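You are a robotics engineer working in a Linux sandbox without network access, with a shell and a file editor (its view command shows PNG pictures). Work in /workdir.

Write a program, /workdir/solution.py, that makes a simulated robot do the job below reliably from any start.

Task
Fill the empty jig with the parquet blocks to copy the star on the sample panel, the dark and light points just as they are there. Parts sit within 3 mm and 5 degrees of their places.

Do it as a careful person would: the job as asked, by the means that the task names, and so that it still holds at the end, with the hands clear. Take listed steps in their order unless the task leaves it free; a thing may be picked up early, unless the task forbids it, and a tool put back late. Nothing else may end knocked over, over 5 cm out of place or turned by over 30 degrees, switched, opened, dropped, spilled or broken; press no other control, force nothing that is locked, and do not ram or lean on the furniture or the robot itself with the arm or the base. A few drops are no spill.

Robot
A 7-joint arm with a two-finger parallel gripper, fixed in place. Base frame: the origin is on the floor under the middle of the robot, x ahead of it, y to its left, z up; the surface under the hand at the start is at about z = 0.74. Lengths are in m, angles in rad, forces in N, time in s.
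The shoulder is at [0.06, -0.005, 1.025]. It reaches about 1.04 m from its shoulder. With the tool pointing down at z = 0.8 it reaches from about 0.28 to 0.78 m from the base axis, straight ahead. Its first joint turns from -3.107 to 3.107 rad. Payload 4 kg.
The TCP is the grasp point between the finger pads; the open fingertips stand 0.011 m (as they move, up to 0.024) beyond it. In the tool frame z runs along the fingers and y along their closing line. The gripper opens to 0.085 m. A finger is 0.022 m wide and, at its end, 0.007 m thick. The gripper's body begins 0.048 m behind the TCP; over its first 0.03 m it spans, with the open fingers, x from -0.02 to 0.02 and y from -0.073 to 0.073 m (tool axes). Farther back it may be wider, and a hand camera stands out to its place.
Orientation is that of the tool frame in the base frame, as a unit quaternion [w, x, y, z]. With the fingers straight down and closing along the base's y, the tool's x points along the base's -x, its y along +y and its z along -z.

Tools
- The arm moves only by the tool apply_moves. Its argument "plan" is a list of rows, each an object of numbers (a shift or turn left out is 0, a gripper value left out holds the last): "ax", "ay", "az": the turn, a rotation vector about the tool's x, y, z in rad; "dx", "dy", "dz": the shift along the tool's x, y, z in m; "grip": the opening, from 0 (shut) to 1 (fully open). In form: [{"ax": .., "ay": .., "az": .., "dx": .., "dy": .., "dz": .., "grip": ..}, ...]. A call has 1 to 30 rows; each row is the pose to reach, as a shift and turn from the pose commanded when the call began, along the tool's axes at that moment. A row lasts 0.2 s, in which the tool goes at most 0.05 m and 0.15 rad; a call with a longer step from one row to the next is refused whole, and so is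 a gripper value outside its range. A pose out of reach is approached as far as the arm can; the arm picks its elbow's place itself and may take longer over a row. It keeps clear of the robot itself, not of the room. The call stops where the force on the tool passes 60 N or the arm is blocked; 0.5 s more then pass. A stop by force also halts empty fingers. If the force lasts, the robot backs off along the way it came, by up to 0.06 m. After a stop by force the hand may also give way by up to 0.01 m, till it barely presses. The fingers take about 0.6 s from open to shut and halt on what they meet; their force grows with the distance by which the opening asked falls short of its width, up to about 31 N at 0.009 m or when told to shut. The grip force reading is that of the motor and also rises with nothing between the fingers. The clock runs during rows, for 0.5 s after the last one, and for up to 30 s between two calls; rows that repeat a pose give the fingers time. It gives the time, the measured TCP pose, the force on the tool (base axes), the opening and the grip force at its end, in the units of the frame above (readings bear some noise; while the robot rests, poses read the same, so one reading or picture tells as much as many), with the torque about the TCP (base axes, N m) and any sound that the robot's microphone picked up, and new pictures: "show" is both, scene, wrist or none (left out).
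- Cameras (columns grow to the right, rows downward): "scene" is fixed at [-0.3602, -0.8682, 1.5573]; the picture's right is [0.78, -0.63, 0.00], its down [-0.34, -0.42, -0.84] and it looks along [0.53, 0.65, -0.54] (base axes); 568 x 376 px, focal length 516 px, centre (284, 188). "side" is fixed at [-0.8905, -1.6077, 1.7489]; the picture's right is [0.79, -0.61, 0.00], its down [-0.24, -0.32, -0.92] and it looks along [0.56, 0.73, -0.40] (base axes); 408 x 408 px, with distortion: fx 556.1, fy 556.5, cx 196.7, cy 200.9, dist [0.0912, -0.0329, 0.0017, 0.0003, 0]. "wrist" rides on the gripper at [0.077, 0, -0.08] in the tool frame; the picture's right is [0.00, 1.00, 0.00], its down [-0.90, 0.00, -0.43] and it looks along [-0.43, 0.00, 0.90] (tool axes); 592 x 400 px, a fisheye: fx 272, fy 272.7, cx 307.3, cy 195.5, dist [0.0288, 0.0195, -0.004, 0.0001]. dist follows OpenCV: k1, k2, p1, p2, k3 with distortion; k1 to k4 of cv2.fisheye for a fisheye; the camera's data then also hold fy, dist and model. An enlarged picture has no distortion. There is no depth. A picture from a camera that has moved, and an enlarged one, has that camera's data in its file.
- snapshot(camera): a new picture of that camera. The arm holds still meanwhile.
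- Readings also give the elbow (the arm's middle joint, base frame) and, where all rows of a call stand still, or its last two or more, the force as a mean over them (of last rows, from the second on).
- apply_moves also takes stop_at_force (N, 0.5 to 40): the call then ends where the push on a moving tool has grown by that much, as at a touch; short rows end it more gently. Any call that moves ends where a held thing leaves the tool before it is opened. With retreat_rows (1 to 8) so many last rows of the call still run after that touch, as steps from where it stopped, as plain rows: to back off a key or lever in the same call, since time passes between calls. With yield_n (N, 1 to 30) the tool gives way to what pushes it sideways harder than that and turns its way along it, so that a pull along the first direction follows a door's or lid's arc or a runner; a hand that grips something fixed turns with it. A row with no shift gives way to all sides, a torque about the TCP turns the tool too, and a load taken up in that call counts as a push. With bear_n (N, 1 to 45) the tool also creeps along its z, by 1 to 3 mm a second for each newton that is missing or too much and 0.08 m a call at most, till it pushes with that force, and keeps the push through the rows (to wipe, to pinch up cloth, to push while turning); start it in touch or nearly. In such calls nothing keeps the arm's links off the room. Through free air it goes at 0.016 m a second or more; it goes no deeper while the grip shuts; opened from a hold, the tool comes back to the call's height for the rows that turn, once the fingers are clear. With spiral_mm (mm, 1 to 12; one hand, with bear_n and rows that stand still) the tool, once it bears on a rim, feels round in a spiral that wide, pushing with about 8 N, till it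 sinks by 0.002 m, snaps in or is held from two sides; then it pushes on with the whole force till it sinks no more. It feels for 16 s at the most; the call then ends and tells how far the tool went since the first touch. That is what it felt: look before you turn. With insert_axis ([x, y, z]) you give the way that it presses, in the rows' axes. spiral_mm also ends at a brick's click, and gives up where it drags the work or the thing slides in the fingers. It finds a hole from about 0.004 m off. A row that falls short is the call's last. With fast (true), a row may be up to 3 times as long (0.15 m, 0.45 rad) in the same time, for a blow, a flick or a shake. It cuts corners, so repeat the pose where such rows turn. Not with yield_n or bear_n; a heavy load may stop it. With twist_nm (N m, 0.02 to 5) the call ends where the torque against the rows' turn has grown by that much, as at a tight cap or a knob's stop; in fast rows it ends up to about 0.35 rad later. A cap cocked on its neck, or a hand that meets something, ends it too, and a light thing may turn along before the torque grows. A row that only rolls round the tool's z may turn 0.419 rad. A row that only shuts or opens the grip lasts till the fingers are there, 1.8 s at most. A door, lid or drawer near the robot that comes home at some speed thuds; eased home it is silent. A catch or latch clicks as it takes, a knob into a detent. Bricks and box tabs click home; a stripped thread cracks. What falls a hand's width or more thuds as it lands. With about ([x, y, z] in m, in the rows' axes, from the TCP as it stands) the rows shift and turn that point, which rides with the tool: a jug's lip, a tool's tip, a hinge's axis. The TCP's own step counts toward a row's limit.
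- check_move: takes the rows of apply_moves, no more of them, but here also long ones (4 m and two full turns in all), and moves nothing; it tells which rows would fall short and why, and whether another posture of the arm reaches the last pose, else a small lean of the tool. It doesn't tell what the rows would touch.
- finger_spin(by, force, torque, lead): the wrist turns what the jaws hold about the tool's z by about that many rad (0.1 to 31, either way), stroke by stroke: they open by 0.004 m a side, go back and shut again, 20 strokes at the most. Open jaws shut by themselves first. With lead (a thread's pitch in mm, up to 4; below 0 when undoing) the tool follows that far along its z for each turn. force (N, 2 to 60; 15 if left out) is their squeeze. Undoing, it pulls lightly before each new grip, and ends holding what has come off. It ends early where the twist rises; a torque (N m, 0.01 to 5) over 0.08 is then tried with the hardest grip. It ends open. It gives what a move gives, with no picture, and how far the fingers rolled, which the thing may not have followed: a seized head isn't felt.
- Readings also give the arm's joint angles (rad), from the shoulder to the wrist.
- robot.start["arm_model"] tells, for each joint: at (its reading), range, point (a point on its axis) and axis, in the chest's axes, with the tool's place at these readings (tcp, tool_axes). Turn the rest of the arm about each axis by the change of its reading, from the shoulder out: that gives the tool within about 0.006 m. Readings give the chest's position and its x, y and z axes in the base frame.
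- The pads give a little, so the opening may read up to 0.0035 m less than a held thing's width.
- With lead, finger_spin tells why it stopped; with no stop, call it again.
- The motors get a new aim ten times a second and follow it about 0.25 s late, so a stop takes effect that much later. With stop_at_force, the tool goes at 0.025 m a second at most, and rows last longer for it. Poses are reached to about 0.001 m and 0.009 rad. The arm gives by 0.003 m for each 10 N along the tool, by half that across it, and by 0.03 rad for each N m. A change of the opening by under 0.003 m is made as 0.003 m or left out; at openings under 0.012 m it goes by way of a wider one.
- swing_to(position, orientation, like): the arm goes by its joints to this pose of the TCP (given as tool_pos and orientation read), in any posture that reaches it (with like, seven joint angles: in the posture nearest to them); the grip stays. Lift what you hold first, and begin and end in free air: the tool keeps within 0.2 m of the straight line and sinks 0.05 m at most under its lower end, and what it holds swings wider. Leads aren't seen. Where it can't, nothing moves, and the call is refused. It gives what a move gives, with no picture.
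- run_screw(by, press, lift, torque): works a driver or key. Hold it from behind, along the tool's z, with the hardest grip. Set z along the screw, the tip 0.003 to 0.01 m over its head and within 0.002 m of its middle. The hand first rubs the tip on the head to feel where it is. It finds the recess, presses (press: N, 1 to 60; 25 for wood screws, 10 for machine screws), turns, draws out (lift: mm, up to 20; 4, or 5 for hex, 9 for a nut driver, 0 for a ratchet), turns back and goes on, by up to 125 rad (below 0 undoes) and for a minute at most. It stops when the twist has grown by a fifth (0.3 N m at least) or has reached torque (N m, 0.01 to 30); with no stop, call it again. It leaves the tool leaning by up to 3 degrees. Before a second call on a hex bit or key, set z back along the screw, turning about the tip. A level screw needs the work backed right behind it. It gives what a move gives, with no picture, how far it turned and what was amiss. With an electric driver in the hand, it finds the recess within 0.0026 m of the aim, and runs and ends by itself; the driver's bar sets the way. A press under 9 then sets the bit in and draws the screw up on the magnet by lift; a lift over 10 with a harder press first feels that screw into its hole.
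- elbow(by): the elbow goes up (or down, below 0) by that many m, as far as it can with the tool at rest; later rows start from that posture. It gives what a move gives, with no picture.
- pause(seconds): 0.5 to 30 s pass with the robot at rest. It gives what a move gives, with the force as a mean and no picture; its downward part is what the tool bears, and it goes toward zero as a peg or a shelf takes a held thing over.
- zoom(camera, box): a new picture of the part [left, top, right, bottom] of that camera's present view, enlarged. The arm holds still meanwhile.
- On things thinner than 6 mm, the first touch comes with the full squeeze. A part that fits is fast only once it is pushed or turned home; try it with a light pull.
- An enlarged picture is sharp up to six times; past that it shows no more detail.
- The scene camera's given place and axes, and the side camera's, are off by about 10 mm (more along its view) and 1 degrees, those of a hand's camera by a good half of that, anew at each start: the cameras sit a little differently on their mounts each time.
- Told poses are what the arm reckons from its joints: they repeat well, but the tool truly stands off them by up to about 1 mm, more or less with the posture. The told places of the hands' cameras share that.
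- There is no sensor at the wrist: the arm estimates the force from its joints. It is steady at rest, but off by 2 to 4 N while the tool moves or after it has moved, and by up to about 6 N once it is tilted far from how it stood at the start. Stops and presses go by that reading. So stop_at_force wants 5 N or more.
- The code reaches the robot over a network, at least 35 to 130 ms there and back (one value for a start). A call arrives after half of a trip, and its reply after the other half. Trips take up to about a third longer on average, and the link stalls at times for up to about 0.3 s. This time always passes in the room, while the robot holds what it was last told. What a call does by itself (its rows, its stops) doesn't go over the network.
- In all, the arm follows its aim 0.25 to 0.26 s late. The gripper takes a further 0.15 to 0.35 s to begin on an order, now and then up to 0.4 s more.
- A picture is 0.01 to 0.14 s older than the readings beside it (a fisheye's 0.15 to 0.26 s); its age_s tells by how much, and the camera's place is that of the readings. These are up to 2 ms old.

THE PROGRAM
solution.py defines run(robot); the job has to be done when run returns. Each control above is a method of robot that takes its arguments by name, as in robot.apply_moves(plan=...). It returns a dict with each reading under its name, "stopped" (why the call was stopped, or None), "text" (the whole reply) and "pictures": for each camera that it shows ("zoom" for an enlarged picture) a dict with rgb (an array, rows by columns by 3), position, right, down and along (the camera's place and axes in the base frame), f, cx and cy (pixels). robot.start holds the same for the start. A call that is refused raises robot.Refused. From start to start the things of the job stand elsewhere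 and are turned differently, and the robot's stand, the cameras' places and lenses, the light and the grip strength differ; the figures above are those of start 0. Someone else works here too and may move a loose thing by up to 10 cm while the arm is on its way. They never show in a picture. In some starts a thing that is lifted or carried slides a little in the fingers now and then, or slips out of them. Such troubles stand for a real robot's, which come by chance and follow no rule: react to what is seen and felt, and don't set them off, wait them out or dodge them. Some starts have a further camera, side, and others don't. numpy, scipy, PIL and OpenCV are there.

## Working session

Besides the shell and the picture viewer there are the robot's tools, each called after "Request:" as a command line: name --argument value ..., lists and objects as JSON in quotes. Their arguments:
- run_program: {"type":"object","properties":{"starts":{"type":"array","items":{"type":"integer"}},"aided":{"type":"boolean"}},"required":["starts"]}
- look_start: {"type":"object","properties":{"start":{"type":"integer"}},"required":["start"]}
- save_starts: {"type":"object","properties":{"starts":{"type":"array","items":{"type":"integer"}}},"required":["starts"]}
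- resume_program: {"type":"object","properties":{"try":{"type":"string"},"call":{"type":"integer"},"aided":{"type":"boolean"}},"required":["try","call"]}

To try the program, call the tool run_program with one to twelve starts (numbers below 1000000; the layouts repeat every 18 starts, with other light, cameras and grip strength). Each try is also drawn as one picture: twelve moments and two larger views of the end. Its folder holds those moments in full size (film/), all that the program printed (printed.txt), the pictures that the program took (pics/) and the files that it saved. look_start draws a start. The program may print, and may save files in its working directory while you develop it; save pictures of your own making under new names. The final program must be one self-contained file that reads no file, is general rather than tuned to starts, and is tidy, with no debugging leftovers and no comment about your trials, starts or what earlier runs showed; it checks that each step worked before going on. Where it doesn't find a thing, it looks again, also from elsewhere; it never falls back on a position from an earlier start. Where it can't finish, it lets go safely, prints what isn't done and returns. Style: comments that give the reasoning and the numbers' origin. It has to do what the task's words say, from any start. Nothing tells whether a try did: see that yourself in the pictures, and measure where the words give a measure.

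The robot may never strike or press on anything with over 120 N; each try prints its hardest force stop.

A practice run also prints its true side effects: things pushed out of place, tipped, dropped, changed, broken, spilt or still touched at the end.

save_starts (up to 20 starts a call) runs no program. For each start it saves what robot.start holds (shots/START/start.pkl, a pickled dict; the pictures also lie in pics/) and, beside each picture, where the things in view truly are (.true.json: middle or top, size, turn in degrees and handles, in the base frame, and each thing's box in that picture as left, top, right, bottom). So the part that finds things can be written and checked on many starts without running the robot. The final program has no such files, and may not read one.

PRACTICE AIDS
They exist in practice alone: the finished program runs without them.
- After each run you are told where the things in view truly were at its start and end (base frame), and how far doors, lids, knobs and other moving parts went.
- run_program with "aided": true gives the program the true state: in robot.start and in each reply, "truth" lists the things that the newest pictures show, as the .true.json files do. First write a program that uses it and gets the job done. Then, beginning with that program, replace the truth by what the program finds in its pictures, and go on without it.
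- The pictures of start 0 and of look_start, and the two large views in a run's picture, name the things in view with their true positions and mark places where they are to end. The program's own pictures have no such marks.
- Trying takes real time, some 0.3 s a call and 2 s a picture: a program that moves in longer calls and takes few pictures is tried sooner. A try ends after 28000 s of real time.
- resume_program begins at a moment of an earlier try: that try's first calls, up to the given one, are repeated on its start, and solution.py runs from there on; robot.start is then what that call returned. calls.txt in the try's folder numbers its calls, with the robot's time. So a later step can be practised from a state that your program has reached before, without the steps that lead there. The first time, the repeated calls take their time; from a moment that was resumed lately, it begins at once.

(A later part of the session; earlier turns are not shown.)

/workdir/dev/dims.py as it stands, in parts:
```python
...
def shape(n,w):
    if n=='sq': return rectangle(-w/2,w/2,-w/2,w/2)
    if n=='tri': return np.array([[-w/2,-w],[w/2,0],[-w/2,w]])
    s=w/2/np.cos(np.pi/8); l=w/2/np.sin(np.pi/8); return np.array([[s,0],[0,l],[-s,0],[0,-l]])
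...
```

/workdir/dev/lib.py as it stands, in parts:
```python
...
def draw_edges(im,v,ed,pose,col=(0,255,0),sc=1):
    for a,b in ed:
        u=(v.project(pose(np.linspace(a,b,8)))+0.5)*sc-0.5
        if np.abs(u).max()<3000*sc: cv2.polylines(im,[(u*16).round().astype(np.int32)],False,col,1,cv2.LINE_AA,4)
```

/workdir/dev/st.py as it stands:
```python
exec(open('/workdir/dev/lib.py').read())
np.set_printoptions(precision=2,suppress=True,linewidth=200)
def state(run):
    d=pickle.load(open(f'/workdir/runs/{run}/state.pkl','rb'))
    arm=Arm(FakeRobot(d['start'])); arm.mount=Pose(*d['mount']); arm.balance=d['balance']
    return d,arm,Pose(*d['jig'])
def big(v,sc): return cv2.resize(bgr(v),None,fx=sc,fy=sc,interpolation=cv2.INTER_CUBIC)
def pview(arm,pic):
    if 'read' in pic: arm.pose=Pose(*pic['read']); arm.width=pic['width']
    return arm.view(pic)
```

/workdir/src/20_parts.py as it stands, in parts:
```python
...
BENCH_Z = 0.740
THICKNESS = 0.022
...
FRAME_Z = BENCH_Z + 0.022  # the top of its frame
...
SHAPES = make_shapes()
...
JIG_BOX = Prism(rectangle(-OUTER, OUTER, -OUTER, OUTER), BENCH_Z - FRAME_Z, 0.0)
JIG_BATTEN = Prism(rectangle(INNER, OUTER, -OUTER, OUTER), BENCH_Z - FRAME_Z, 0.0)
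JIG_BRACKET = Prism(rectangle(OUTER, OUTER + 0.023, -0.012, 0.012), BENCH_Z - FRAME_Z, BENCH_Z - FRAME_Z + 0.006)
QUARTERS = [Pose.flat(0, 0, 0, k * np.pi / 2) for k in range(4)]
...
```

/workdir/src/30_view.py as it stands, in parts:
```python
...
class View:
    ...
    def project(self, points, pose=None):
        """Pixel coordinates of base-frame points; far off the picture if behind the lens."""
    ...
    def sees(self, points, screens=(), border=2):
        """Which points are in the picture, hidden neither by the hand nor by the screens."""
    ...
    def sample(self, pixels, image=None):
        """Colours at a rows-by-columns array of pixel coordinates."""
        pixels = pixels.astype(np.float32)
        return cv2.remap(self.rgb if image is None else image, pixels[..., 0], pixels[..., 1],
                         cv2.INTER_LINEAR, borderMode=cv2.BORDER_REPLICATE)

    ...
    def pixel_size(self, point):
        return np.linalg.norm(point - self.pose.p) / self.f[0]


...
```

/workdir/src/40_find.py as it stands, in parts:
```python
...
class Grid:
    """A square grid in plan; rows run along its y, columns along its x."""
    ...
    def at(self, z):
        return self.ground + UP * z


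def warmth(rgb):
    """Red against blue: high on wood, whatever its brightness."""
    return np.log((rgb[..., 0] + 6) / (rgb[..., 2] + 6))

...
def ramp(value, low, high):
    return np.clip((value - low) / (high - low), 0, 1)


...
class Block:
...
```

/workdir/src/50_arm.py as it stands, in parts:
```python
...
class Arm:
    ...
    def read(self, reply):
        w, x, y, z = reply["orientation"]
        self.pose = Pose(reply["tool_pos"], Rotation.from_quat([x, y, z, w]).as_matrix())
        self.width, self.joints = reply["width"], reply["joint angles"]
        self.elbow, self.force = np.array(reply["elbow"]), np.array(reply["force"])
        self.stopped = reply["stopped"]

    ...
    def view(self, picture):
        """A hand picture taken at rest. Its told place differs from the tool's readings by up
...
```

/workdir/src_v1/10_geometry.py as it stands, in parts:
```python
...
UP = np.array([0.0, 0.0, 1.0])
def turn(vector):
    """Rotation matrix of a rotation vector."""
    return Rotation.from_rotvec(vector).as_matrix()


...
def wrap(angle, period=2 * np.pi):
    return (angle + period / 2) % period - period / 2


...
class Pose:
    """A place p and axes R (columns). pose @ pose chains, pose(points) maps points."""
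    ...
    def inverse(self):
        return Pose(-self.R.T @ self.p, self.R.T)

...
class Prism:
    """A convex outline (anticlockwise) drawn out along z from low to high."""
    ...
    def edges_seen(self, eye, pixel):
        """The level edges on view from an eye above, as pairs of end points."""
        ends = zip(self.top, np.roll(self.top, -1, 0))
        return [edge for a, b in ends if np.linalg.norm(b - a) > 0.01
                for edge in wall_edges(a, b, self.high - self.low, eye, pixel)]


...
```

```bash
cd /workdir && cat > src/45_stray.py <<'E'
# ---------------------------------------------------------------- finding a fallen block

class Overlay:
    """A picture cast on a level plane, where straight edges are straight, with what it shows of a block."""

    WAYS = 8  # edge directions told apart

    def __init__(self, view, grid, kind, known):
        self.eye, self.grid = view.pose.p, grid
        plane = grid.at(FRAME_Z)
        rgb, seen = view.sample(view.project(plane)), view.sees(plane)
        # On the root of the brightness, wood grain slopes by under 0.1 a millimetre and edges by more.
        root, unit = np.sqrt(rgb + 10), 1000 * 0.001 / (8 * grid.cell)
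        slopes = [cv2.Sobel(root, cv2.CV_32F, *order) * unit for order in ((1, 0), (0, 1))]
        edges = (cv2.Canny(*(slope.astype(np.int16) for slope in slopes), 80, 160, L2gradient=True) > 0) & seen
        normal = np.angle(((slopes[0] + 1j * slopes[1]) ** 2).sum(2)) / 2
        explained = np.zeros(edges.shape, np.uint8)
        for prism, pose in known:
            for edge in prism.edges_seen(pose.inverse()(self.eye), 1e-6):
                cv2.polylines(explained, [np.rint(self.cast(pose(edge))).astype(np.int32)], False, 1, 4)

        def distances(mask):
            along = [mask & (np.abs(wrap(normal - k * np.pi / self.WAYS, np.pi)) < 0.35) for k in range(self.WAYS)]
            return np.array([cv2.distanceTransform(np.uint8(~edge), cv2.DIST_L2, 3) for edge in along]) * grid.cell

        self.to_new, self.to_any, self.seen = distances(edges & (explained == 0)), distances(edges), seen
        red, green, blue = np.moveaxis(np.log(rgb + 6), -1, 0)
        oak, walnut = ramp(green - blue, 0.25, 0.38), ramp(red - green - 0.2 * (green - np.log(150)), 0.13, 0.2)
        wood = np.maximum(ramp(red - blue, 0.08, 0.18), ramp(green, np.log(225), np.log(245)))
        match = {"dark": walnut * ramp(green - blue, 0.5, 0.4), "light": wood * (1 - walnut)}.get(kind, oak)
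        self.match = np.where(seen, match, 0.5)

    def cast(self, points):
        """Column and row at which points show."""
        scale = (self.eye[2] - FRAME_Z) / (self.eye[2] - points[..., 2:])
        return self.grid.cell_of(self.eye[:2] + (points[..., :2] - self.eye[:2]) * scale)

    def evidence(self, blur):
        """By direction: 1 on an edge that nothing known explains, less on others, 0 far from any."""
        new, any_edge = (1 / (1 + (distance / blur) ** 2) for distance in (self.to_new, self.to_any))
        return np.where(self.seen, np.maximum(new, 0.5 * any_edge), 0.35)


def look_up(image, cells, *layer):
    column, row = np.moveaxis(np.rint(cells).astype(np.int32).clip(0, image.shape[-1] - 1), -1, 0)
    return image[(*layer, row, column)]


def find_stray(views, kind, near, reach, known):
    """A block lying anyhow near a point, among the known solids, and how well it fits (0 to 1).

    Random resting poses are scored by how their edges and colour agree with all views; the
    best are varied and thinned out, with the edges looked at ever more sharply.
    """
    prism, random = SHAPES[kind].prism, np.random.default_rng(0)
    grid = Grid(near, reach + 0.07, 0.0007)
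    overlays = [Overlay(view, grid, kind, known) for view in views]
    corners, count = prism.corners + UP * THICKNESS / 2, len(prism.top)
    # Each edge as its two corners and the two faces that meet in it.
    sides = [k for k in range(count) if np.linalg.norm(prism.top[k] - prism.top[(k + 1) % count]) > 0.01]
    edges = np.array([(k + low * count, (k + 1) % count + low * count, k, count + low) for k in sides for low in (0, 1)]
                     + [(k, k + count, k, before) for k, before in zip(sides, np.roll(sides, 1))])
    offsets = prism.offsets + prism.normals[:, 2] * THICKNESS / 2
    shares = np.linspace(0.12, 0.88, 5)[:, None]

    def score(places, axes, maps):
        """The evidence gathered, and its mean."""
        points = places[:, None] + corners @ axes.transpose(0, 2, 1)
        gain = length = colour = 0.0
        for overlay, evidence in zip(overlays, maps):
            facing = np.einsum("nj,njk->nk", overlay.eye - places, axes) @ prism.normals.T > offsets
            cast = overlay.cast(points).astype(np.float32)
            start, way = cast[:, edges[:, 0]], cast[:, edges[:, 1]] - cast[:, edges[:, 0]]
            direction = np.rint(np.arctan2(way[..., 0], -way[..., 1]) / np.pi * Overlay.WAYS).astype(int) % Overlay.WAYS
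            found = look_up(evidence, start[:, :, None] + shares * way[:, :, None], direction[..., None]).mean(2)
            weight = np.linalg.norm(way, axis=2) * (facing[:, edges[:, 2]] | facing[:, edges[:, 3]])
            gain, length = gain + (weight * found).sum(1), length + weight.sum(1)
            colour += look_up(overlay.match, 0.4 * cast.mean(1, keepdims=True) + 0.6 * cast[:, :count]).mean(1) / len(overlays)
        return 0.7 * gain / length + 0.3 * colour

    ground = np.full(grid.ground.shape[:2], BENCH_Z, np.float32)
    for solid, pose in sorted(known, key=lambda thing: thing[1](thing[0].corners)[:, 2].max()):
        points = pose(solid.corners)
        cv2.fillConvexPoly(ground, cv2.convexHull(np.rint(grid.cell_of(points)).astype(np.int32)), points[:, 2].max())
    ground = cv2.erode(ground, np.ones((5, 5)))
    skin = np.vstack([np.linspace(corners[a], corners[b], 6) for a, b in edges[:, :2]] + [corners * (0.5, 0.5, 1)])

    # Poses start where the wood's colour shows: lying flat, leaning, or standing on a side.
    total = 30000
    odds = np.min([cv2.blur(overlay.match, (15, 15)) for overlay in overlays], 0).clip(0.05, 1) ** 2
    odds *= np.linalg.norm((grid.ground - near)[..., :2], axis=2) < reach
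    places = grid.ground.reshape(-1, 3)[random.choice(odds.size, total, p=odds.ravel() / odds.sum())]
    tilt = random.uniform(-0.5, 1.0, total).clip(0)
    hinge = random.uniform(0, 2 * np.pi, total)
    lean = tilt[:, None] * np.c_[np.cos(hinge), np.sin(hinge), np.zeros(total)]
    lean[:total // 6] = np.cross(prism.normals[random.choice(sides, total // 6)], -UP) * np.pi / 2
    axes = turn(np.outer(random.uniform(0, 2 * np.pi, total), UP)) @ turn(lean)
    points = places[:, None] + skin @ axes.transpose(0, 2, 1)
    places[:, 2] = (look_up(ground, grid.cell_of(points)) - points[..., 2]).max(1)
    merit = score(places, axes, [overlay.evidence(0.004) for overlay in overlays])

    for keep, blur in ((400, 0.004), (300, 0.003), (150, 0.0025), (80, 0.002), (40, 0.0015), (20, 0.001), (8, 0.001), (3, 0.001)):
        best, maps = np.argsort(-merit)[:keep], [overlay.evidence(blur) for overlay in overlays]
        places, axes, brood = places[best], axes[best], 3000 // keep
        for _ in range(3):
            steps = random.normal(0, blur, (keep, brood, 6)) * random.random((keep, brood, 1))
            steps[:, 0] = 0
            tried = (places[:, None] + steps[..., :3]).reshape(-1, 3)
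            turned = turn(steps[..., 3:].reshape(-1, 3) / 0.025) @ np.repeat(axes, brood, 0)
            merit = score(tried, turned, maps)
            best = merit.reshape(keep, brood).argmax(1) + brood * np.arange(keep)
            places, axes, merit = tried[best], turned[best], merit[best]
    best = merit.argmax()
    return Block(kind, Pose(places[best], axes[best]) @ Pose(UP * THICKNESS / 2)), float(merit[best])


E
python - <<'E'
def sub(p,a,b,n=1):
    s=open(p).read(); assert s.count(a)>=1,(p,a); open(p,'w').write(s.replace(a,b) if n==0 else s.replace(a,b,n))
sub('/workdir/src/40_find.py','''        return self.ground + UP * z
''','''        return self.ground + UP * z

    def cell_of(self, points):
        """Column and row of points."""
        return (points[..., :2] - self.frame.p[:2]) @ self.frame.R[:2, :2] / self.cell + self.middle
''')
E
cat > dev/t_stray.py <<'E'
exec(open('/workdir/dev/st.py').read())
import re
def cases(run):
    L=open(f'/workdir/runs/{run}/trace.txt').read().split('\n'); out=[]
    for i,l in enumerate(L):
        m=re.match(r'\[\d+\|p(\d+)\] find_dropped > (\w+)@\[\s*(\S+)\s+([^\]\s]+)',l)
        if m: out.append((int(m.group(1)),m.group(2),float(m.group(3))/1e3,float(m.group(4))/1e3))
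    return out
def known_of(w,jig):
    return [(SHAPES[k].prism,Pose(p,R)) for k,p,R in w['loose']]+[(SHAPES[k].prism,jig@Pose(*l)) for k,l in w['laid'] if l]+[(part,jig@q) for part in (JIG_BATTEN,JIG_BRACKET) for q in QUARTERS]+[(Prism(JIG_BOX.outline*0.9,-0.022,-0.01),jig)]
def alledges(prism): n=len(prism.top); return list(zip(prism.top,np.roll(prism.top,-1,0)))+list(zip(prism.foot,np.roll(prism.foot,-1,0)))+list(zip(prism.top,prism.foot))
def crop(v,b,size=200,half=0.06):
    c=v.project(b.middle); s=size/2/(half/v.pixel_size(b.middle)); im=big(v,s); draw_edges(im,v,alledges(b.shape.prism),b.pose,sc=s)
    return cv2.getRectSubPix(im,(size,size),tuple((c*s).tolist()))
if __name__=='__main__':
    ims=[]
    for run in sys.argv[1:]:
        d,arm,jig=state(run)
        for n,kind,x,y in cases(run):
            P=d['pics'][n:n+3]
            if len(P)<3: continue
            V=[pview(arm,p) for p in P]; t=time.time()
            b,q=find_stray(V,kind,jig((x,y,0)),0.12,known_of(P[0]['world'],jig))
            print(len(ims),run,n,kind,(x,y),'->',jig.inverse()(b.middle)*1e3,f'tilt {np.degrees(b.pose.tilt):.1f} q{q:.2f} {time.time()-t:.1f}s')
            ims.append(np.hstack([crop(v,b) for v in V[::2]]))
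    while len(ims)%4: ims.append(ims[0]*0)
    cv2.imwrite('/workdir/tmp.png',np.vstack([np.hstack(ims[i:i+4]) for i in range(0,len(ims),4)]))
E
python dev/t_stray.py 012_start0 012_start2 012_start3
```

```text
0 012_start0 51 square (0.06042, 0.10807) -> [ 82.24 142.73 -10.01] tilt 5.9 q0.86 2.8s
1 012_start2 23 square (-0.06302, -0.06243) -> [-62.11 -60.43   1.03] tilt 5.9 q0.77 2.6s
2 012_start3 25 square (0.1061, -0.16091) -> [ 101.58 -151.39  -10.13] tilt 3.1 q0.91 2.6s
3 012_start3 29 square (0.04568, -0.12163) -> [  37.04 -144.38  -10.5 ] tilt 8.1 q0.92 2.5s
4 012_start3 62 dark (-0.09039, -0.018969999999999997) -> [-174.45  -32.43  -11.3 ] tilt 3.2 q0.94 2.7s
```

View /workdir/tmp.png

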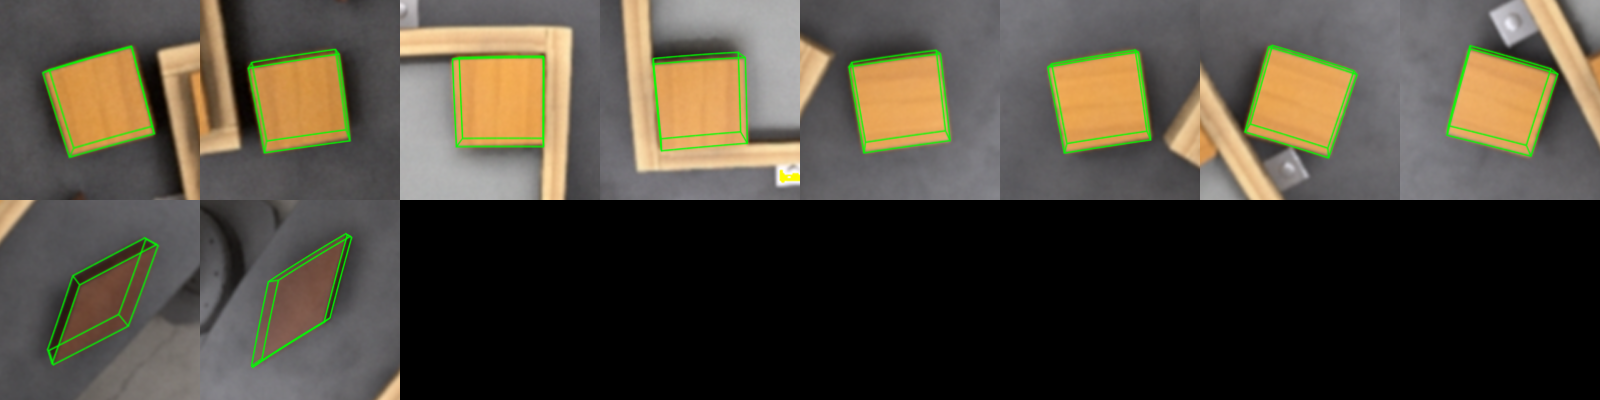

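```bash
cd /workdir && wc -l src/*.py && cat src/00_head.py src/10_geometry.py src/20_parts.py src/30_view.py
```

```text
   15 src/00_head.py
  171 src/10_geometry.py
  124 src/20_parts.py
  165 src/30_view.py
  253 src/40_find.py
  116 src/45_stray.py
  165 src/50_arm.py
  168 src/60_room.py
  459 src/70_job.py
 1636 total
import itertools
from collections import namedtuple

import cv2
import numpy as np
from scipy.ndimage import gaussian_filter1d, median_filter
from scipy.optimize import least_squares
from scipy.sparse.csgraph import dijkstra
from scipy.spatial.transform import Rotation


class Trouble(Exception):
    """A step did not work out; the message says which."""


# ---------------------------------------------------------------- geometry

UP = np.array([0.0, 0.0, 1.0])


def turn(vector):
    """Rotation matrix of a rotation vector."""
    return Rotation.from_rotvec(vector).as_matrix()


def turn_vector(matrix):
    return Rotation.from_matrix(matrix).as_rotvec()


def wrap(angle, period=2 * np.pi):
    return (angle + period / 2) % period - period / 2


def heading(angle):
    return np.array([np.cos(angle), np.sin(angle), 0.0])


class Pose:
    """A place p and axes R (columns). pose @ pose chains, pose(points) maps points."""

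    def __init__(self, p=(0, 0, 0), R=None):
        self.p = np.array(p, float)
        self.R = np.eye(3) if R is None else np.array(R, float)

    @staticmethod
    def flat(x, y, z, yaw):
        return Pose((x, y, z), turn(UP * yaw))

    def __matmul__(self, other):
        return Pose(self.p + self.R @ other.p, self.R @ other.R)

    def __call__(self, points):
        return np.asarray(points) @ self.R.T + self.p

    def inverse(self):
        return Pose(-self.R.T @ self.p, self.R.T)

    def shifted(self, by):
        return Pose(self.p + by, self.R)

    def at_height(self, z):
        return Pose((self.p[0], self.p[1], z), self.R)

    def nudged(self, step):
        """Shifted and turned by six numbers along and about its own axes."""
        return self @ Pose(step[:3], turn(step[3:]))

    def step_to(self, other):
        """The six numbers that nudge this pose into the other."""
        relative = self.inverse() @ other
        return np.r_[relative.p, turn_vector(relative.R)]

    @property
    def yaw(self):
        return np.arctan2(self.R[1, 0], self.R[0, 0])

    @property
    def tilt(self):
        """Angle of the z axis from the vertical, whether it points up or down."""
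        return np.arccos(min(1.0, abs(self.R[2, 2])))


# A stance is a tool pose as six numbers: x, y, z, the yaw of the camera's side, and the lean
# of the fingers from straight down as a rotation vector's x and y. The yaw is not wrapped, so
# a straight line between two stances never winds the last joint past its end.
FINGERS_DOWN = np.diag([1.0, -1.0, -1.0])


def stance_axes(stances):
    stances = np.atleast_2d(stances)
    lean = np.c_[stances[:, 4:], np.zeros(len(stances))]
    return turn(lean) @ turn(np.outer(stances[:, 3], UP)) @ FINGERS_DOWN


def pose_of(stance):
    return Pose(stance[:3], stance_axes(stance)[0])


def stance_of(pose, yaw_near):
    axis = np.cross(-UP, pose.R[:, 2])
    lean = axis / np.sinc(pose.tilt / np.pi)
    yaw = Pose(R=turn(-lean) @ pose.R).yaw
    return np.r_[pose.p, yaw_near + wrap(yaw - yaw_near), lean[:2]]


def raised(stance, by):
    return stance + np.r_[0, 0, by, 0, 0, 0]


def at_height(stance, z):
    return raised(stance, z - stance[2])


def between(start, end, shift, angle):
    """Stances from just after start to end, at most `shift` and `angle` apart."""
    way = end - start
    count = int(np.ceil(max(np.linalg.norm(way[:3]) / shift, np.linalg.norm(way[3:]) / angle, 1e-6)))
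    return start + np.outer(np.arange(1, count + 1) / count, way)


def rectangle(x0, x1, y0, y1):
    return np.array([[x0, y0], [x1, y0], [x1, y1], [x0, y1]], float)


class Prism:
    """A convex outline (anticlockwise) drawn out along z from low to high."""

    def __init__(self, outline, low, high):
        self.outline, self.low, self.high = np.array(outline, float), low, high
        count = len(self.outline)
        sides = np.roll(self.outline, -1, 0) - self.outline
        outward = np.c_[sides[:, 1], -sides[:, 0]] / np.linalg.norm(sides, axis=1)[:, None]
        # Faces: the sides, then the top, then the underside.
        self.normals = np.vstack([np.c_[outward, np.zeros(count)], UP, -UP])
        self.offsets = np.r_[(outward * self.outline).sum(1), high, -low]
        self.top = np.c_[self.outline, np.full(count, high)]
        self.foot = np.c_[self.outline, np.full(count, low)]
        self.corners = np.vstack([self.top, self.foot])

    def distance(self, points):
        """How far points lie outside (never overstated; below 0 inside)."""
        gaps = points @ self.normals.T - self.offsets
        side, end = gaps[..., :-2].max(-1), gaps[..., -2:].max(-1)
        return np.hypot(np.maximum(side, 0), np.maximum(end, 0)) + np.minimum(np.maximum(side, end), 0)

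    def hides(self, eye, points, margin=0.0):
        """Which points cannot be seen from the eye, were the prism larger by the margin."""
        room = self.offsets + margin - self.normals @ eye
        rate = (points - eye) @ self.normals.T
        rate = np.where(np.abs(rate) < 1e-12, 1e-12, rate)
        share = room / rate
        enter = np.where(rate < 0, share, 0).max(-1)
        leave = np.where(rate > 0, share, 1).min(-1)
        return enter < np.minimum(leave, 1)

    def edges_seen(self, eye, pixel):
        """The level edges on view from an eye above, as pairs of end points."""
        ends = zip(self.top, np.roll(self.top, -1, 0))
        return [edge for a, b in ends if np.linalg.norm(b - a) > 0.01
                for edge in wall_edges(a, b, self.high - self.low, eye, pixel)]


def wall_edges(a, b, height, eye, pixel):
    """What shows of the top edge a-b and the foot of a wall that faces to the right of it."""
    outward = np.cross(b - a, UP) / np.linalg.norm(b - a)
    sight = eye - (a + b) / 2
    apparent = height * (outward @ sight) / np.linalg.norm(sight) / pixel
    if apparent < 0.3:
        return [(a, b)]
    if apparent < 2.5:  # the two edges would blur into one
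        return []
    return [(a, b), (a - UP * height, b - UP * height)]


def points_along(edges, spacing, trim):
    """Evenly spaced points on edges, with each one's direction and the number of its edge."""
    points, directions, numbers = [], [], []
    for number, (a, b) in enumerate(edges):
        length = np.linalg.norm(b - a)
        steps = np.linspace(trim, length - trim, max(2, int((length - 2 * trim) / spacing) + 1))
        points.append(a + np.outer(steps, (b - a) / length))
        directions.append(np.tile((b - a) / length, (len(steps), 1)))
        numbers.append(np.full(len(steps), number))
    return np.vstack(points), np.vstack(directions), np.concatenate(numbers)


# ---------------------------------------------------------------- the parts and the hand
# Sizes were measured in enlarged hand-camera pictures and with the gripper.

BENCH_Z = 0.740
THICKNESS = 0.022
FLOOR_Z = BENCH_Z + 0.012  # the jig's floor
FRAME_Z = BENCH_Z + 0.022  # the top of its frame
LAID_Z = FLOOR_Z + THICKNESS  # the top of a block in the jig
INNER, OUTER = 0.08917, 0.10377  # half widths of the frame
SIDE = 0.052  # side of the pattern's squares and diamonds
SQUARE, DIAMOND, TRIANGLE = 0.0512, 0.0360, 0.0358  # widths across; a triangle's is its height
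EIGHTH = np.pi / 4


class Shape:
    """A kind of block. Its frame lies in the top face, midway between the fingers that hold it."""

    def __init__(self, outline, period, grips, spare_grips=()):
        self.period = period  # the least turn after which it looks the same
        # A grip is (closing direction, width, centre). Spare ones serve only to fetch a block.
        self.grips, self.spare_grips = list(grips), list(spare_grips)
        corners = []
        for before, at, after in zip(np.roll(outline, 1, 0), outline, np.roll(outline, -1, 0)):
            ways = np.array([(end - at) / np.linalg.norm(end - at) for end in (before, after)])
            if ways[0] @ ways[1] < 0.5:
                corners.append(at)
                continue
            # A sharp corner is rounded off. Its last 17 mm, 14 mm across, can be pinched.
            corners += list(at + 0.0013 * ways)
            inward = ways.sum(0) / np.linalg.norm(ways.sum(0))
            self.spare_grips.append((np.arctan2(inward[0], -inward[1]), 0.014, at + 0.006 * inward))
        self.prism = Prism(corners, -THICKNESS, 0.0)
        self.radius = np.linalg.norm(corners, axis=1).max()
        # Its edges are rounded too, and so show in pictures 0.2 mm inside each face.
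        sides = self.prism.normals[:-2, :2]
        before = np.roll(sides, 1, 0)
        mitres = (sides + before) / (1 + (sides * before).sum(1, keepdims=True))
        self.edges_seen = Prism(self.prism.outline - 0.0002 * mitres, 0.0002 - THICKNESS, -0.0002).edges_seen


def make_shapes():
    long, short = DIAMOND / 2 / np.sin(EIGHTH / 2), DIAMOND / 2 / np.cos(EIGHTH / 2)
    half, middle = TRIANGLE / 2, (0.0, 0.0)
    diamond = Shape(np.array([[long, 0], [0, short], [-long, 0], [0, -short]]), np.pi,
                    [(1.5 * EIGHTH, DIAMOND, middle), (2.5 * EIGHTH, DIAMOND, middle)])
    square = Shape(rectangle(-SQUARE / 2, SQUARE / 2, -SQUARE / 2, SQUARE / 2), np.pi / 2,
                   [(0.0, SQUARE, middle), (np.pi / 2, SQUARE, middle)],
                   [(k * np.pi / 2, SQUARE, 0.016 * heading((k + 1) * np.pi / 2)[:2]) for k in range(4)])
    # A triangle has no parallel sides: it is held between its long side and its square
    # corner, or at a pinch between a short side and the sharp corner facing it.
    triangle = Shape(np.array([[half, -TRIANGLE], [half, TRIANGLE], [-half, 0]]), 2 * np.pi,
                     [(0.0, TRIANGLE - 0.0003, middle)],
                     [(side * EIGHTH, 0.0495, (0.002, side * (half - 0.0025))) for side in (1, -1)])
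    return {"square": square, "triangle": triangle, "dark": diamond, "light": diamond}


SHAPES = make_shapes()
POINTS = ("dark", "light")  # the diamonds, which make the star's points

# The jig, in a frame on the middle of its rim's top.
JIG_BOX = Prism(rectangle(-OUTER, OUTER, -OUTER, OUTER), BENCH_Z - FRAME_Z, 0.0)
JIG_BATTEN = Prism(rectangle(INNER, OUTER, -OUTER, OUTER), BENCH_Z - FRAME_Z, 0.0)
JIG_BRACKET = Prism(rectangle(OUTER, OUTER + 0.023, -0.012, 0.012), BENCH_Z - FRAME_Z, BENCH_Z - FRAME_Z + 0.006)
QUARTERS = [Pose.flat(0, 0, 0, k * np.pi / 2) for k in range(4)]


def star_places(size, wall):
    """(kind, pose) of the sixteen parts, with the diamonds' middles `size` from the centre."""
    places = [("square", Pose.flat(wall - SQUARE / 2, wall - SQUARE / 2, 0, 0)),
              ("triangle", Pose.flat(wall - TRIANGLE / 2, 0, 0, 0))]
    places += [("dark", Pose.flat(*size * heading(yaw), yaw)) for yaw in (EIGHTH / 2, 3 * EIGHTH / 2)]
    return [(kind, quarter @ pose) for kind, pose in places for quarter in QUARTERS]


PATTERN = star_places(SIDE * np.cos(EIGHTH / 2), SIDE * (1 + np.sqrt(0.5)) - 0.0004)

# The sample, in a frame on the bench under its star with x away from the viewer: the panel
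# leans at 60 degrees, and a wedge (side outline drawn across its width) encloses it all.
PANEL = Pose((0, 0, 0.104), turn((0, -np.pi / 3, 0)))
EASEL = Prism([(-0.072, 0), (0.128, 0), (0.098, 0.215), (0.072, 0.230), (-0.072, 0.006)], -0.106, 0.106)
EASEL_FRAME = Pose(R=turn((np.pi / 2, 0, 0)))

FULL_OPEN = 0.085


def fingertip(width):
    """How far the fingertips stand beyond the TCP: they swing on 57.5 mm links."""
    return np.sqrt(0.0575 ** 2 - (width / 2 - 0.0055) ** 2) - 0.0335


def finger_balls(width):
    """Balls (x, y, z, radius in the tool frame) that fill the two fingers."""
    tip, balls = fingertip(width), []
    for side in (-1, 1):
        balls += [(x, side * (width / 2 + y), tip - 0.002, 0.002)
                  for x in (-0.009, -0.003, 0.003, 0.009) for y in (0.002, 0.005)]
        balls += [(x, side * (width / 2 + 0.007), tip - back, 0.007)
                  for x in (-0.004, 0.004) for back in (0.012, 0.022, 0.032)]
    return np.array(balls)


def body_balls(width):
    """Balls that fill the linkages, the gripper, the wrist and what is mounted on them."""
    tip, balls = fingertip(width), []
    for side in (-1, 1):
        balls += [(0, side * (width / 2 + 0.014), tip - 0.050, 0.020)]
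        balls += [(0, side * (width / 4 + 0.034), tip - back, 0.022) for back in (0.07, 0.09)]
    balls += [(0, 0, -0.085, 0.040), (0, 0, -0.12, 0.046), (0, 0, -0.16, 0.046), (0, 0, -0.21, 0.046),
              (0, 0, -0.26, 0.050), (0, 0, -0.31, 0.060)]
    balls += [(0.084, 0, -0.095, 0.027), (-0.048, 0, -0.095, 0.028), (-0.048, 0, -0.125, 0.028)]
    balls += [(0.062, y, -0.152, 0.027) for y in (-0.025, 0, 0.025)]
    return np.array(balls)


def hand_screens(width):
    """Boxes (tool frame) round what the hand camera sees of the hand."""
    tip, boxes = fingertip(width), [Prism(rectangle(-0.03, 0.03, -0.05, 0.05), -0.12, -0.045)]
    for side in (-1, 1):
        for half, near, far, end in ((0.0125, -0.001, 0.016, tip + 0.0015), (0.021, -0.004, 0.04, tip - 0.034)):
            y = sorted((side * (width / 2 + near), side * (width / 2 + far)))
            boxes.append(Prism(rectangle(-half, half, *y), -0.07, end))
    return boxes


# ---------------------------------------------------------------- pictures

class View:
    """A picture with its camera."""

    def __init__(self, picture):
        axes = np.array([picture["right"], picture["down"], picture["along"]], float).T
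        self.told = Pose(picture["position"], Rotation.from_matrix(axes).as_matrix())
        self.pose = self.told  # where the camera truly is, as far as that is known
        self.tool, self.hand = None, []  # for the hand camera: the tool's pose, and what hides the view
        self.rgb = cv2.GaussianBlur(picture["rgb"].astype(np.float32), (0, 0), 0.6)
        self.size = np.array(self.rgb.shape[1::-1])
        self.f = np.array([picture["f"], picture.get("fy", picture["f"])], float)
        # The told centre counts from the picture's corner, arrays from the first pixel's middle.
        self.centre = np.array([picture["cx"], picture["cy"]], float) - 0.5
        self.model = picture.get("model") if picture.get("dist") is not None else None
        self.dist = picture.get("dist")

    def project(self, points, pose=None):
        """Pixel coordinates of base-frame points; far off the picture if behind the lens."""
        pose = pose or self.pose
        local = (np.asarray(points) - pose.p) @ pose.R
        radius = np.maximum(np.hypot(local[..., 0], local[..., 1]), 1e-9)
        angle = np.arctan2(radius, local[..., 2])
        if self.model == "fisheye":
            square = angle ** 2
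            k = self.dist
            reach = angle * (1 + square * (k[0] + square * (k[1] + square * (k[2] + square * k[3]))))
            limit = 1.08  # the lens's image circle ends a little farther out
        else:
            reach, limit = np.tan(np.minimum(angle, 1.4)), 1.4
            if self.model:
                reach, limit = reach * (1 + reach ** 2 * (self.dist[0] + reach ** 2 * self.dist[1])), 0.8
        reach = np.where(angle < limit, reach, 50.0)
        return local[..., :2] * (reach / radius)[..., None] * self.f + self.centre

    def sees(self, points, screens=(), border=2):
        """Which points are in the picture, hidden neither by the hand nor by the screens."""
        pixels = self.project(points)
        seen = ((pixels >= border) & (pixels <= self.size - 1 - border)).all(-1)
        for prism, pose in self.hand + list(screens):
            into = pose.inverse()
            seen[seen] = ~prism.hides(into(self.pose.p), into(points[seen]))
        return seen

    def sample(self, pixels, image=None):
        """Colours at a rows-by-columns array of pixel coordinates."""
        pixels = pixels.astype(np.float32)
        return cv2.remap(self.rgb if image is None else image, pixels[..., 0], pixels[..., 1],
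                         cv2.INTER_LINEAR, borderMode=cv2.BORDER_REPLICATE)

    def colour_at(self, points):
        return np.median(self.sample(self.project(points)[None])[0], axis=0)

    def pixel_size(self, point):
        return np.linalg.norm(point - self.pose.p) / self.f[0]


class EdgeScan:
    """The picture's contrast across the edges of a model, at many points along them."""

    STEP = 0.25  # pixels between samples across an edge

    def __init__(self, view, pose, edges, reach, screens=(), spacing=0.0015, trim=0.003):
        points, directions, numbers = points_along(edges, spacing, trim)
        seen = view.sees(pose(points), screens, border=4)
        self.view, self.share_seen = view, seen.mean()
        self.points, directions, self.numbers = points[seen], directions[seen], numbers[seen]
        if not len(self.points):
            return
        self.pixels = view.project(pose(self.points))
        along = view.project(pose(self.points + 1e-3 * directions)) - self.pixels
        self.across = np.c_[along[:, 1], -along[:, 0]] / np.linalg.norm(along, axis=1)[:, None]
        half = int((reach / view.pixel_size(pose.p) + 3) / self.STEP)
        self.offsets = np.arange(-half, half + 1) * self.STEP
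        colours = view.sample(self.pixels[:, None] + self.offsets[None, :, None] * self.across[:, None])
        # Averaging along each edge subdues grain; the root makes dark wood count like light wood.
        for number in np.unique(self.numbers):
            mine = self.numbers == number
            colours[mine] = gaussian_filter1d(colours[mine], 1.0, axis=0, mode="nearest")
        slope = gaussian_filter1d(colours, 0.6 / self.STEP, axis=1, order=1, mode="nearest") / self.STEP
        self.slope = np.linalg.norm(slope, axis=2)
        self.strength = self.slope / np.sqrt(colours.mean(2) + 10)

    def shifts(self, pose, camera=None):
        """How far, in pixels across the edges, the points move if the model stands at pose."""
        return ((self.view.project(pose(self.points), camera) - self.pixels) * self.across).sum(1)

    def gradient(self, pose):
        return np.stack([self.shifts(pose.nudged(1e-4 * unit)) - self.shifts(pose) for unit in np.eye(6)], 1) / 1e-4

    def score(self, shifts, blur):
        """Mean edge evidence (0 to 1) for each row of shifts."""
        evidence = self.strength ** 2 / (self.strength ** 2 + 0.5 ** 2)
        evidence = gaussian_filter1d(evidence, blur / self.STEP, axis=1, mode="nearest")
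        index = np.rint((shifts - self.offsets[0]) / self.STEP).astype(int).clip(0, len(self.offsets) - 1)
        return evidence[np.arange(len(self.points)), index].mean(-1)

    def peaks(self, shifts, window):
        """For each point the offset of the clearest edge near its shift, and a weight for it."""
        slope = self.slope
        is_peak = np.zeros(slope.shape, bool)
        is_peak[:, 1:-1] = (slope[:, 1:-1] >= slope[:, :-2]) & (slope[:, 1:-1] > slope[:, 2:])
        away = (self.offsets - shifts[:, None]) / window
        merit = is_peak * np.minimum(self.strength, 1.5) * np.exp(-away ** 2) * (np.abs(away) < 1.5)
        rows, best = np.arange(len(slope)), merit.argmax(1).clip(1, len(self.offsets) - 2)
        before, at, after = (slope[rows, best + k] for k in (-1, 0, 1))
        between = 0.5 * (before - after) / np.minimum(before - 2 * at + after, -1e-6)
        strength = self.strength[rows, best] * (merit[rows, best] > 0)
        return self.offsets[best] + self.STEP * between.clip(-1, 1), np.clip((strength - 0.15) / 0.5, 0, 1)


def fit_edges(view, edges_of, prior, spread, screens=(), spacing=0.0015):
    """Pose of a model whose edges lie best on the picture's edges.

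    edges_of(eye, pixel) lists the model's edges seen from an eye in its own frame. The pose is
    sought within `spread` (six numbers, along and about the model's own axes; 0 is fixed)
    of the prior. Gives the pose and the share of the model's edges that was found.
    """
    spread = np.array(spread, float)
    pixel = view.pixel_size(prior.p)
    edges = edges_of(prior.inverse()(view.pose.p), pixel)
    if not edges:
        return prior, 0.0
    extent = max(np.linalg.norm(end) for edge in edges for end in edge)
    reach = np.linalg.norm(spread[:3]) + extent * np.linalg.norm(spread[3:])
    scan = EdgeScan(view, prior, edges, reach, screens, spacing)
    if len(scan.points) < 12:
        return prior, 0.0

    # Coarse search over all edges at once, so that one wrong edge cannot capture the fit.
    gradient = scan.gradient(prior)
    random = np.random.default_rng(0)
    best = np.zeros((1, 6))
    for scale in (1.0, 0.4, 0.2, 0.1):
        steps = np.repeat(best, 2400 // len(best), 0)
        steps = (steps + scale * spread * random.uniform(-1, 1, steps.shape)).clip(-spread, spread)
        steps = np.vstack([best, steps])
        blur = max(0.5, 0.15 * scale * np.abs(gradient * spread).sum(1).mean())
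        away = ((steps / np.maximum(spread, 1e-9)) ** 2).sum(1)
        merit = scan.score(steps @ gradient.T, blur) * (1 - 0.02 * away)
        best = steps[np.argsort(-merit)[:12]]
    pose = prior.nudged(best[0])

    # Least squares on the edges found. Neighbouring points err together, so each counts
    # as good to a pixel only, against a prior that is good to half the spread.
    free = spread > 0
    stiffness = (2 / spread[free]) ** 2
    for window in (2.5, 1.5):
        scan = EdgeScan(view, pose, edges, 3 * pixel, screens, spacing)
        if len(scan.points) < 12:
            return prior, 0.0
        found, trust = scan.peaks(np.zeros(len(scan.points)), window)
        gradient = scan.gradient(pose)[:, free]
        for _ in range(5):
            miss = found - scan.shifts(pose)
            weight = trust / (1 + (miss / (0.4 * window)) ** 2)
            step = np.zeros(6)
            step[free] = np.linalg.solve(gradient.T @ (gradient * weight[:, None]) + np.diag(stiffness),
                                         gradient.T @ (weight * miss) - stiffness * prior.step_to(pose)[free])
            pose = pose.nudged(step)
    on_edge = np.abs(found - scan.shifts(pose)) < max(1.0, 0.0003 / pixel)  # edges are rounded by 0.3 mm
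    return pose, float(np.mean((trust > 0.1) & on_edge))
```

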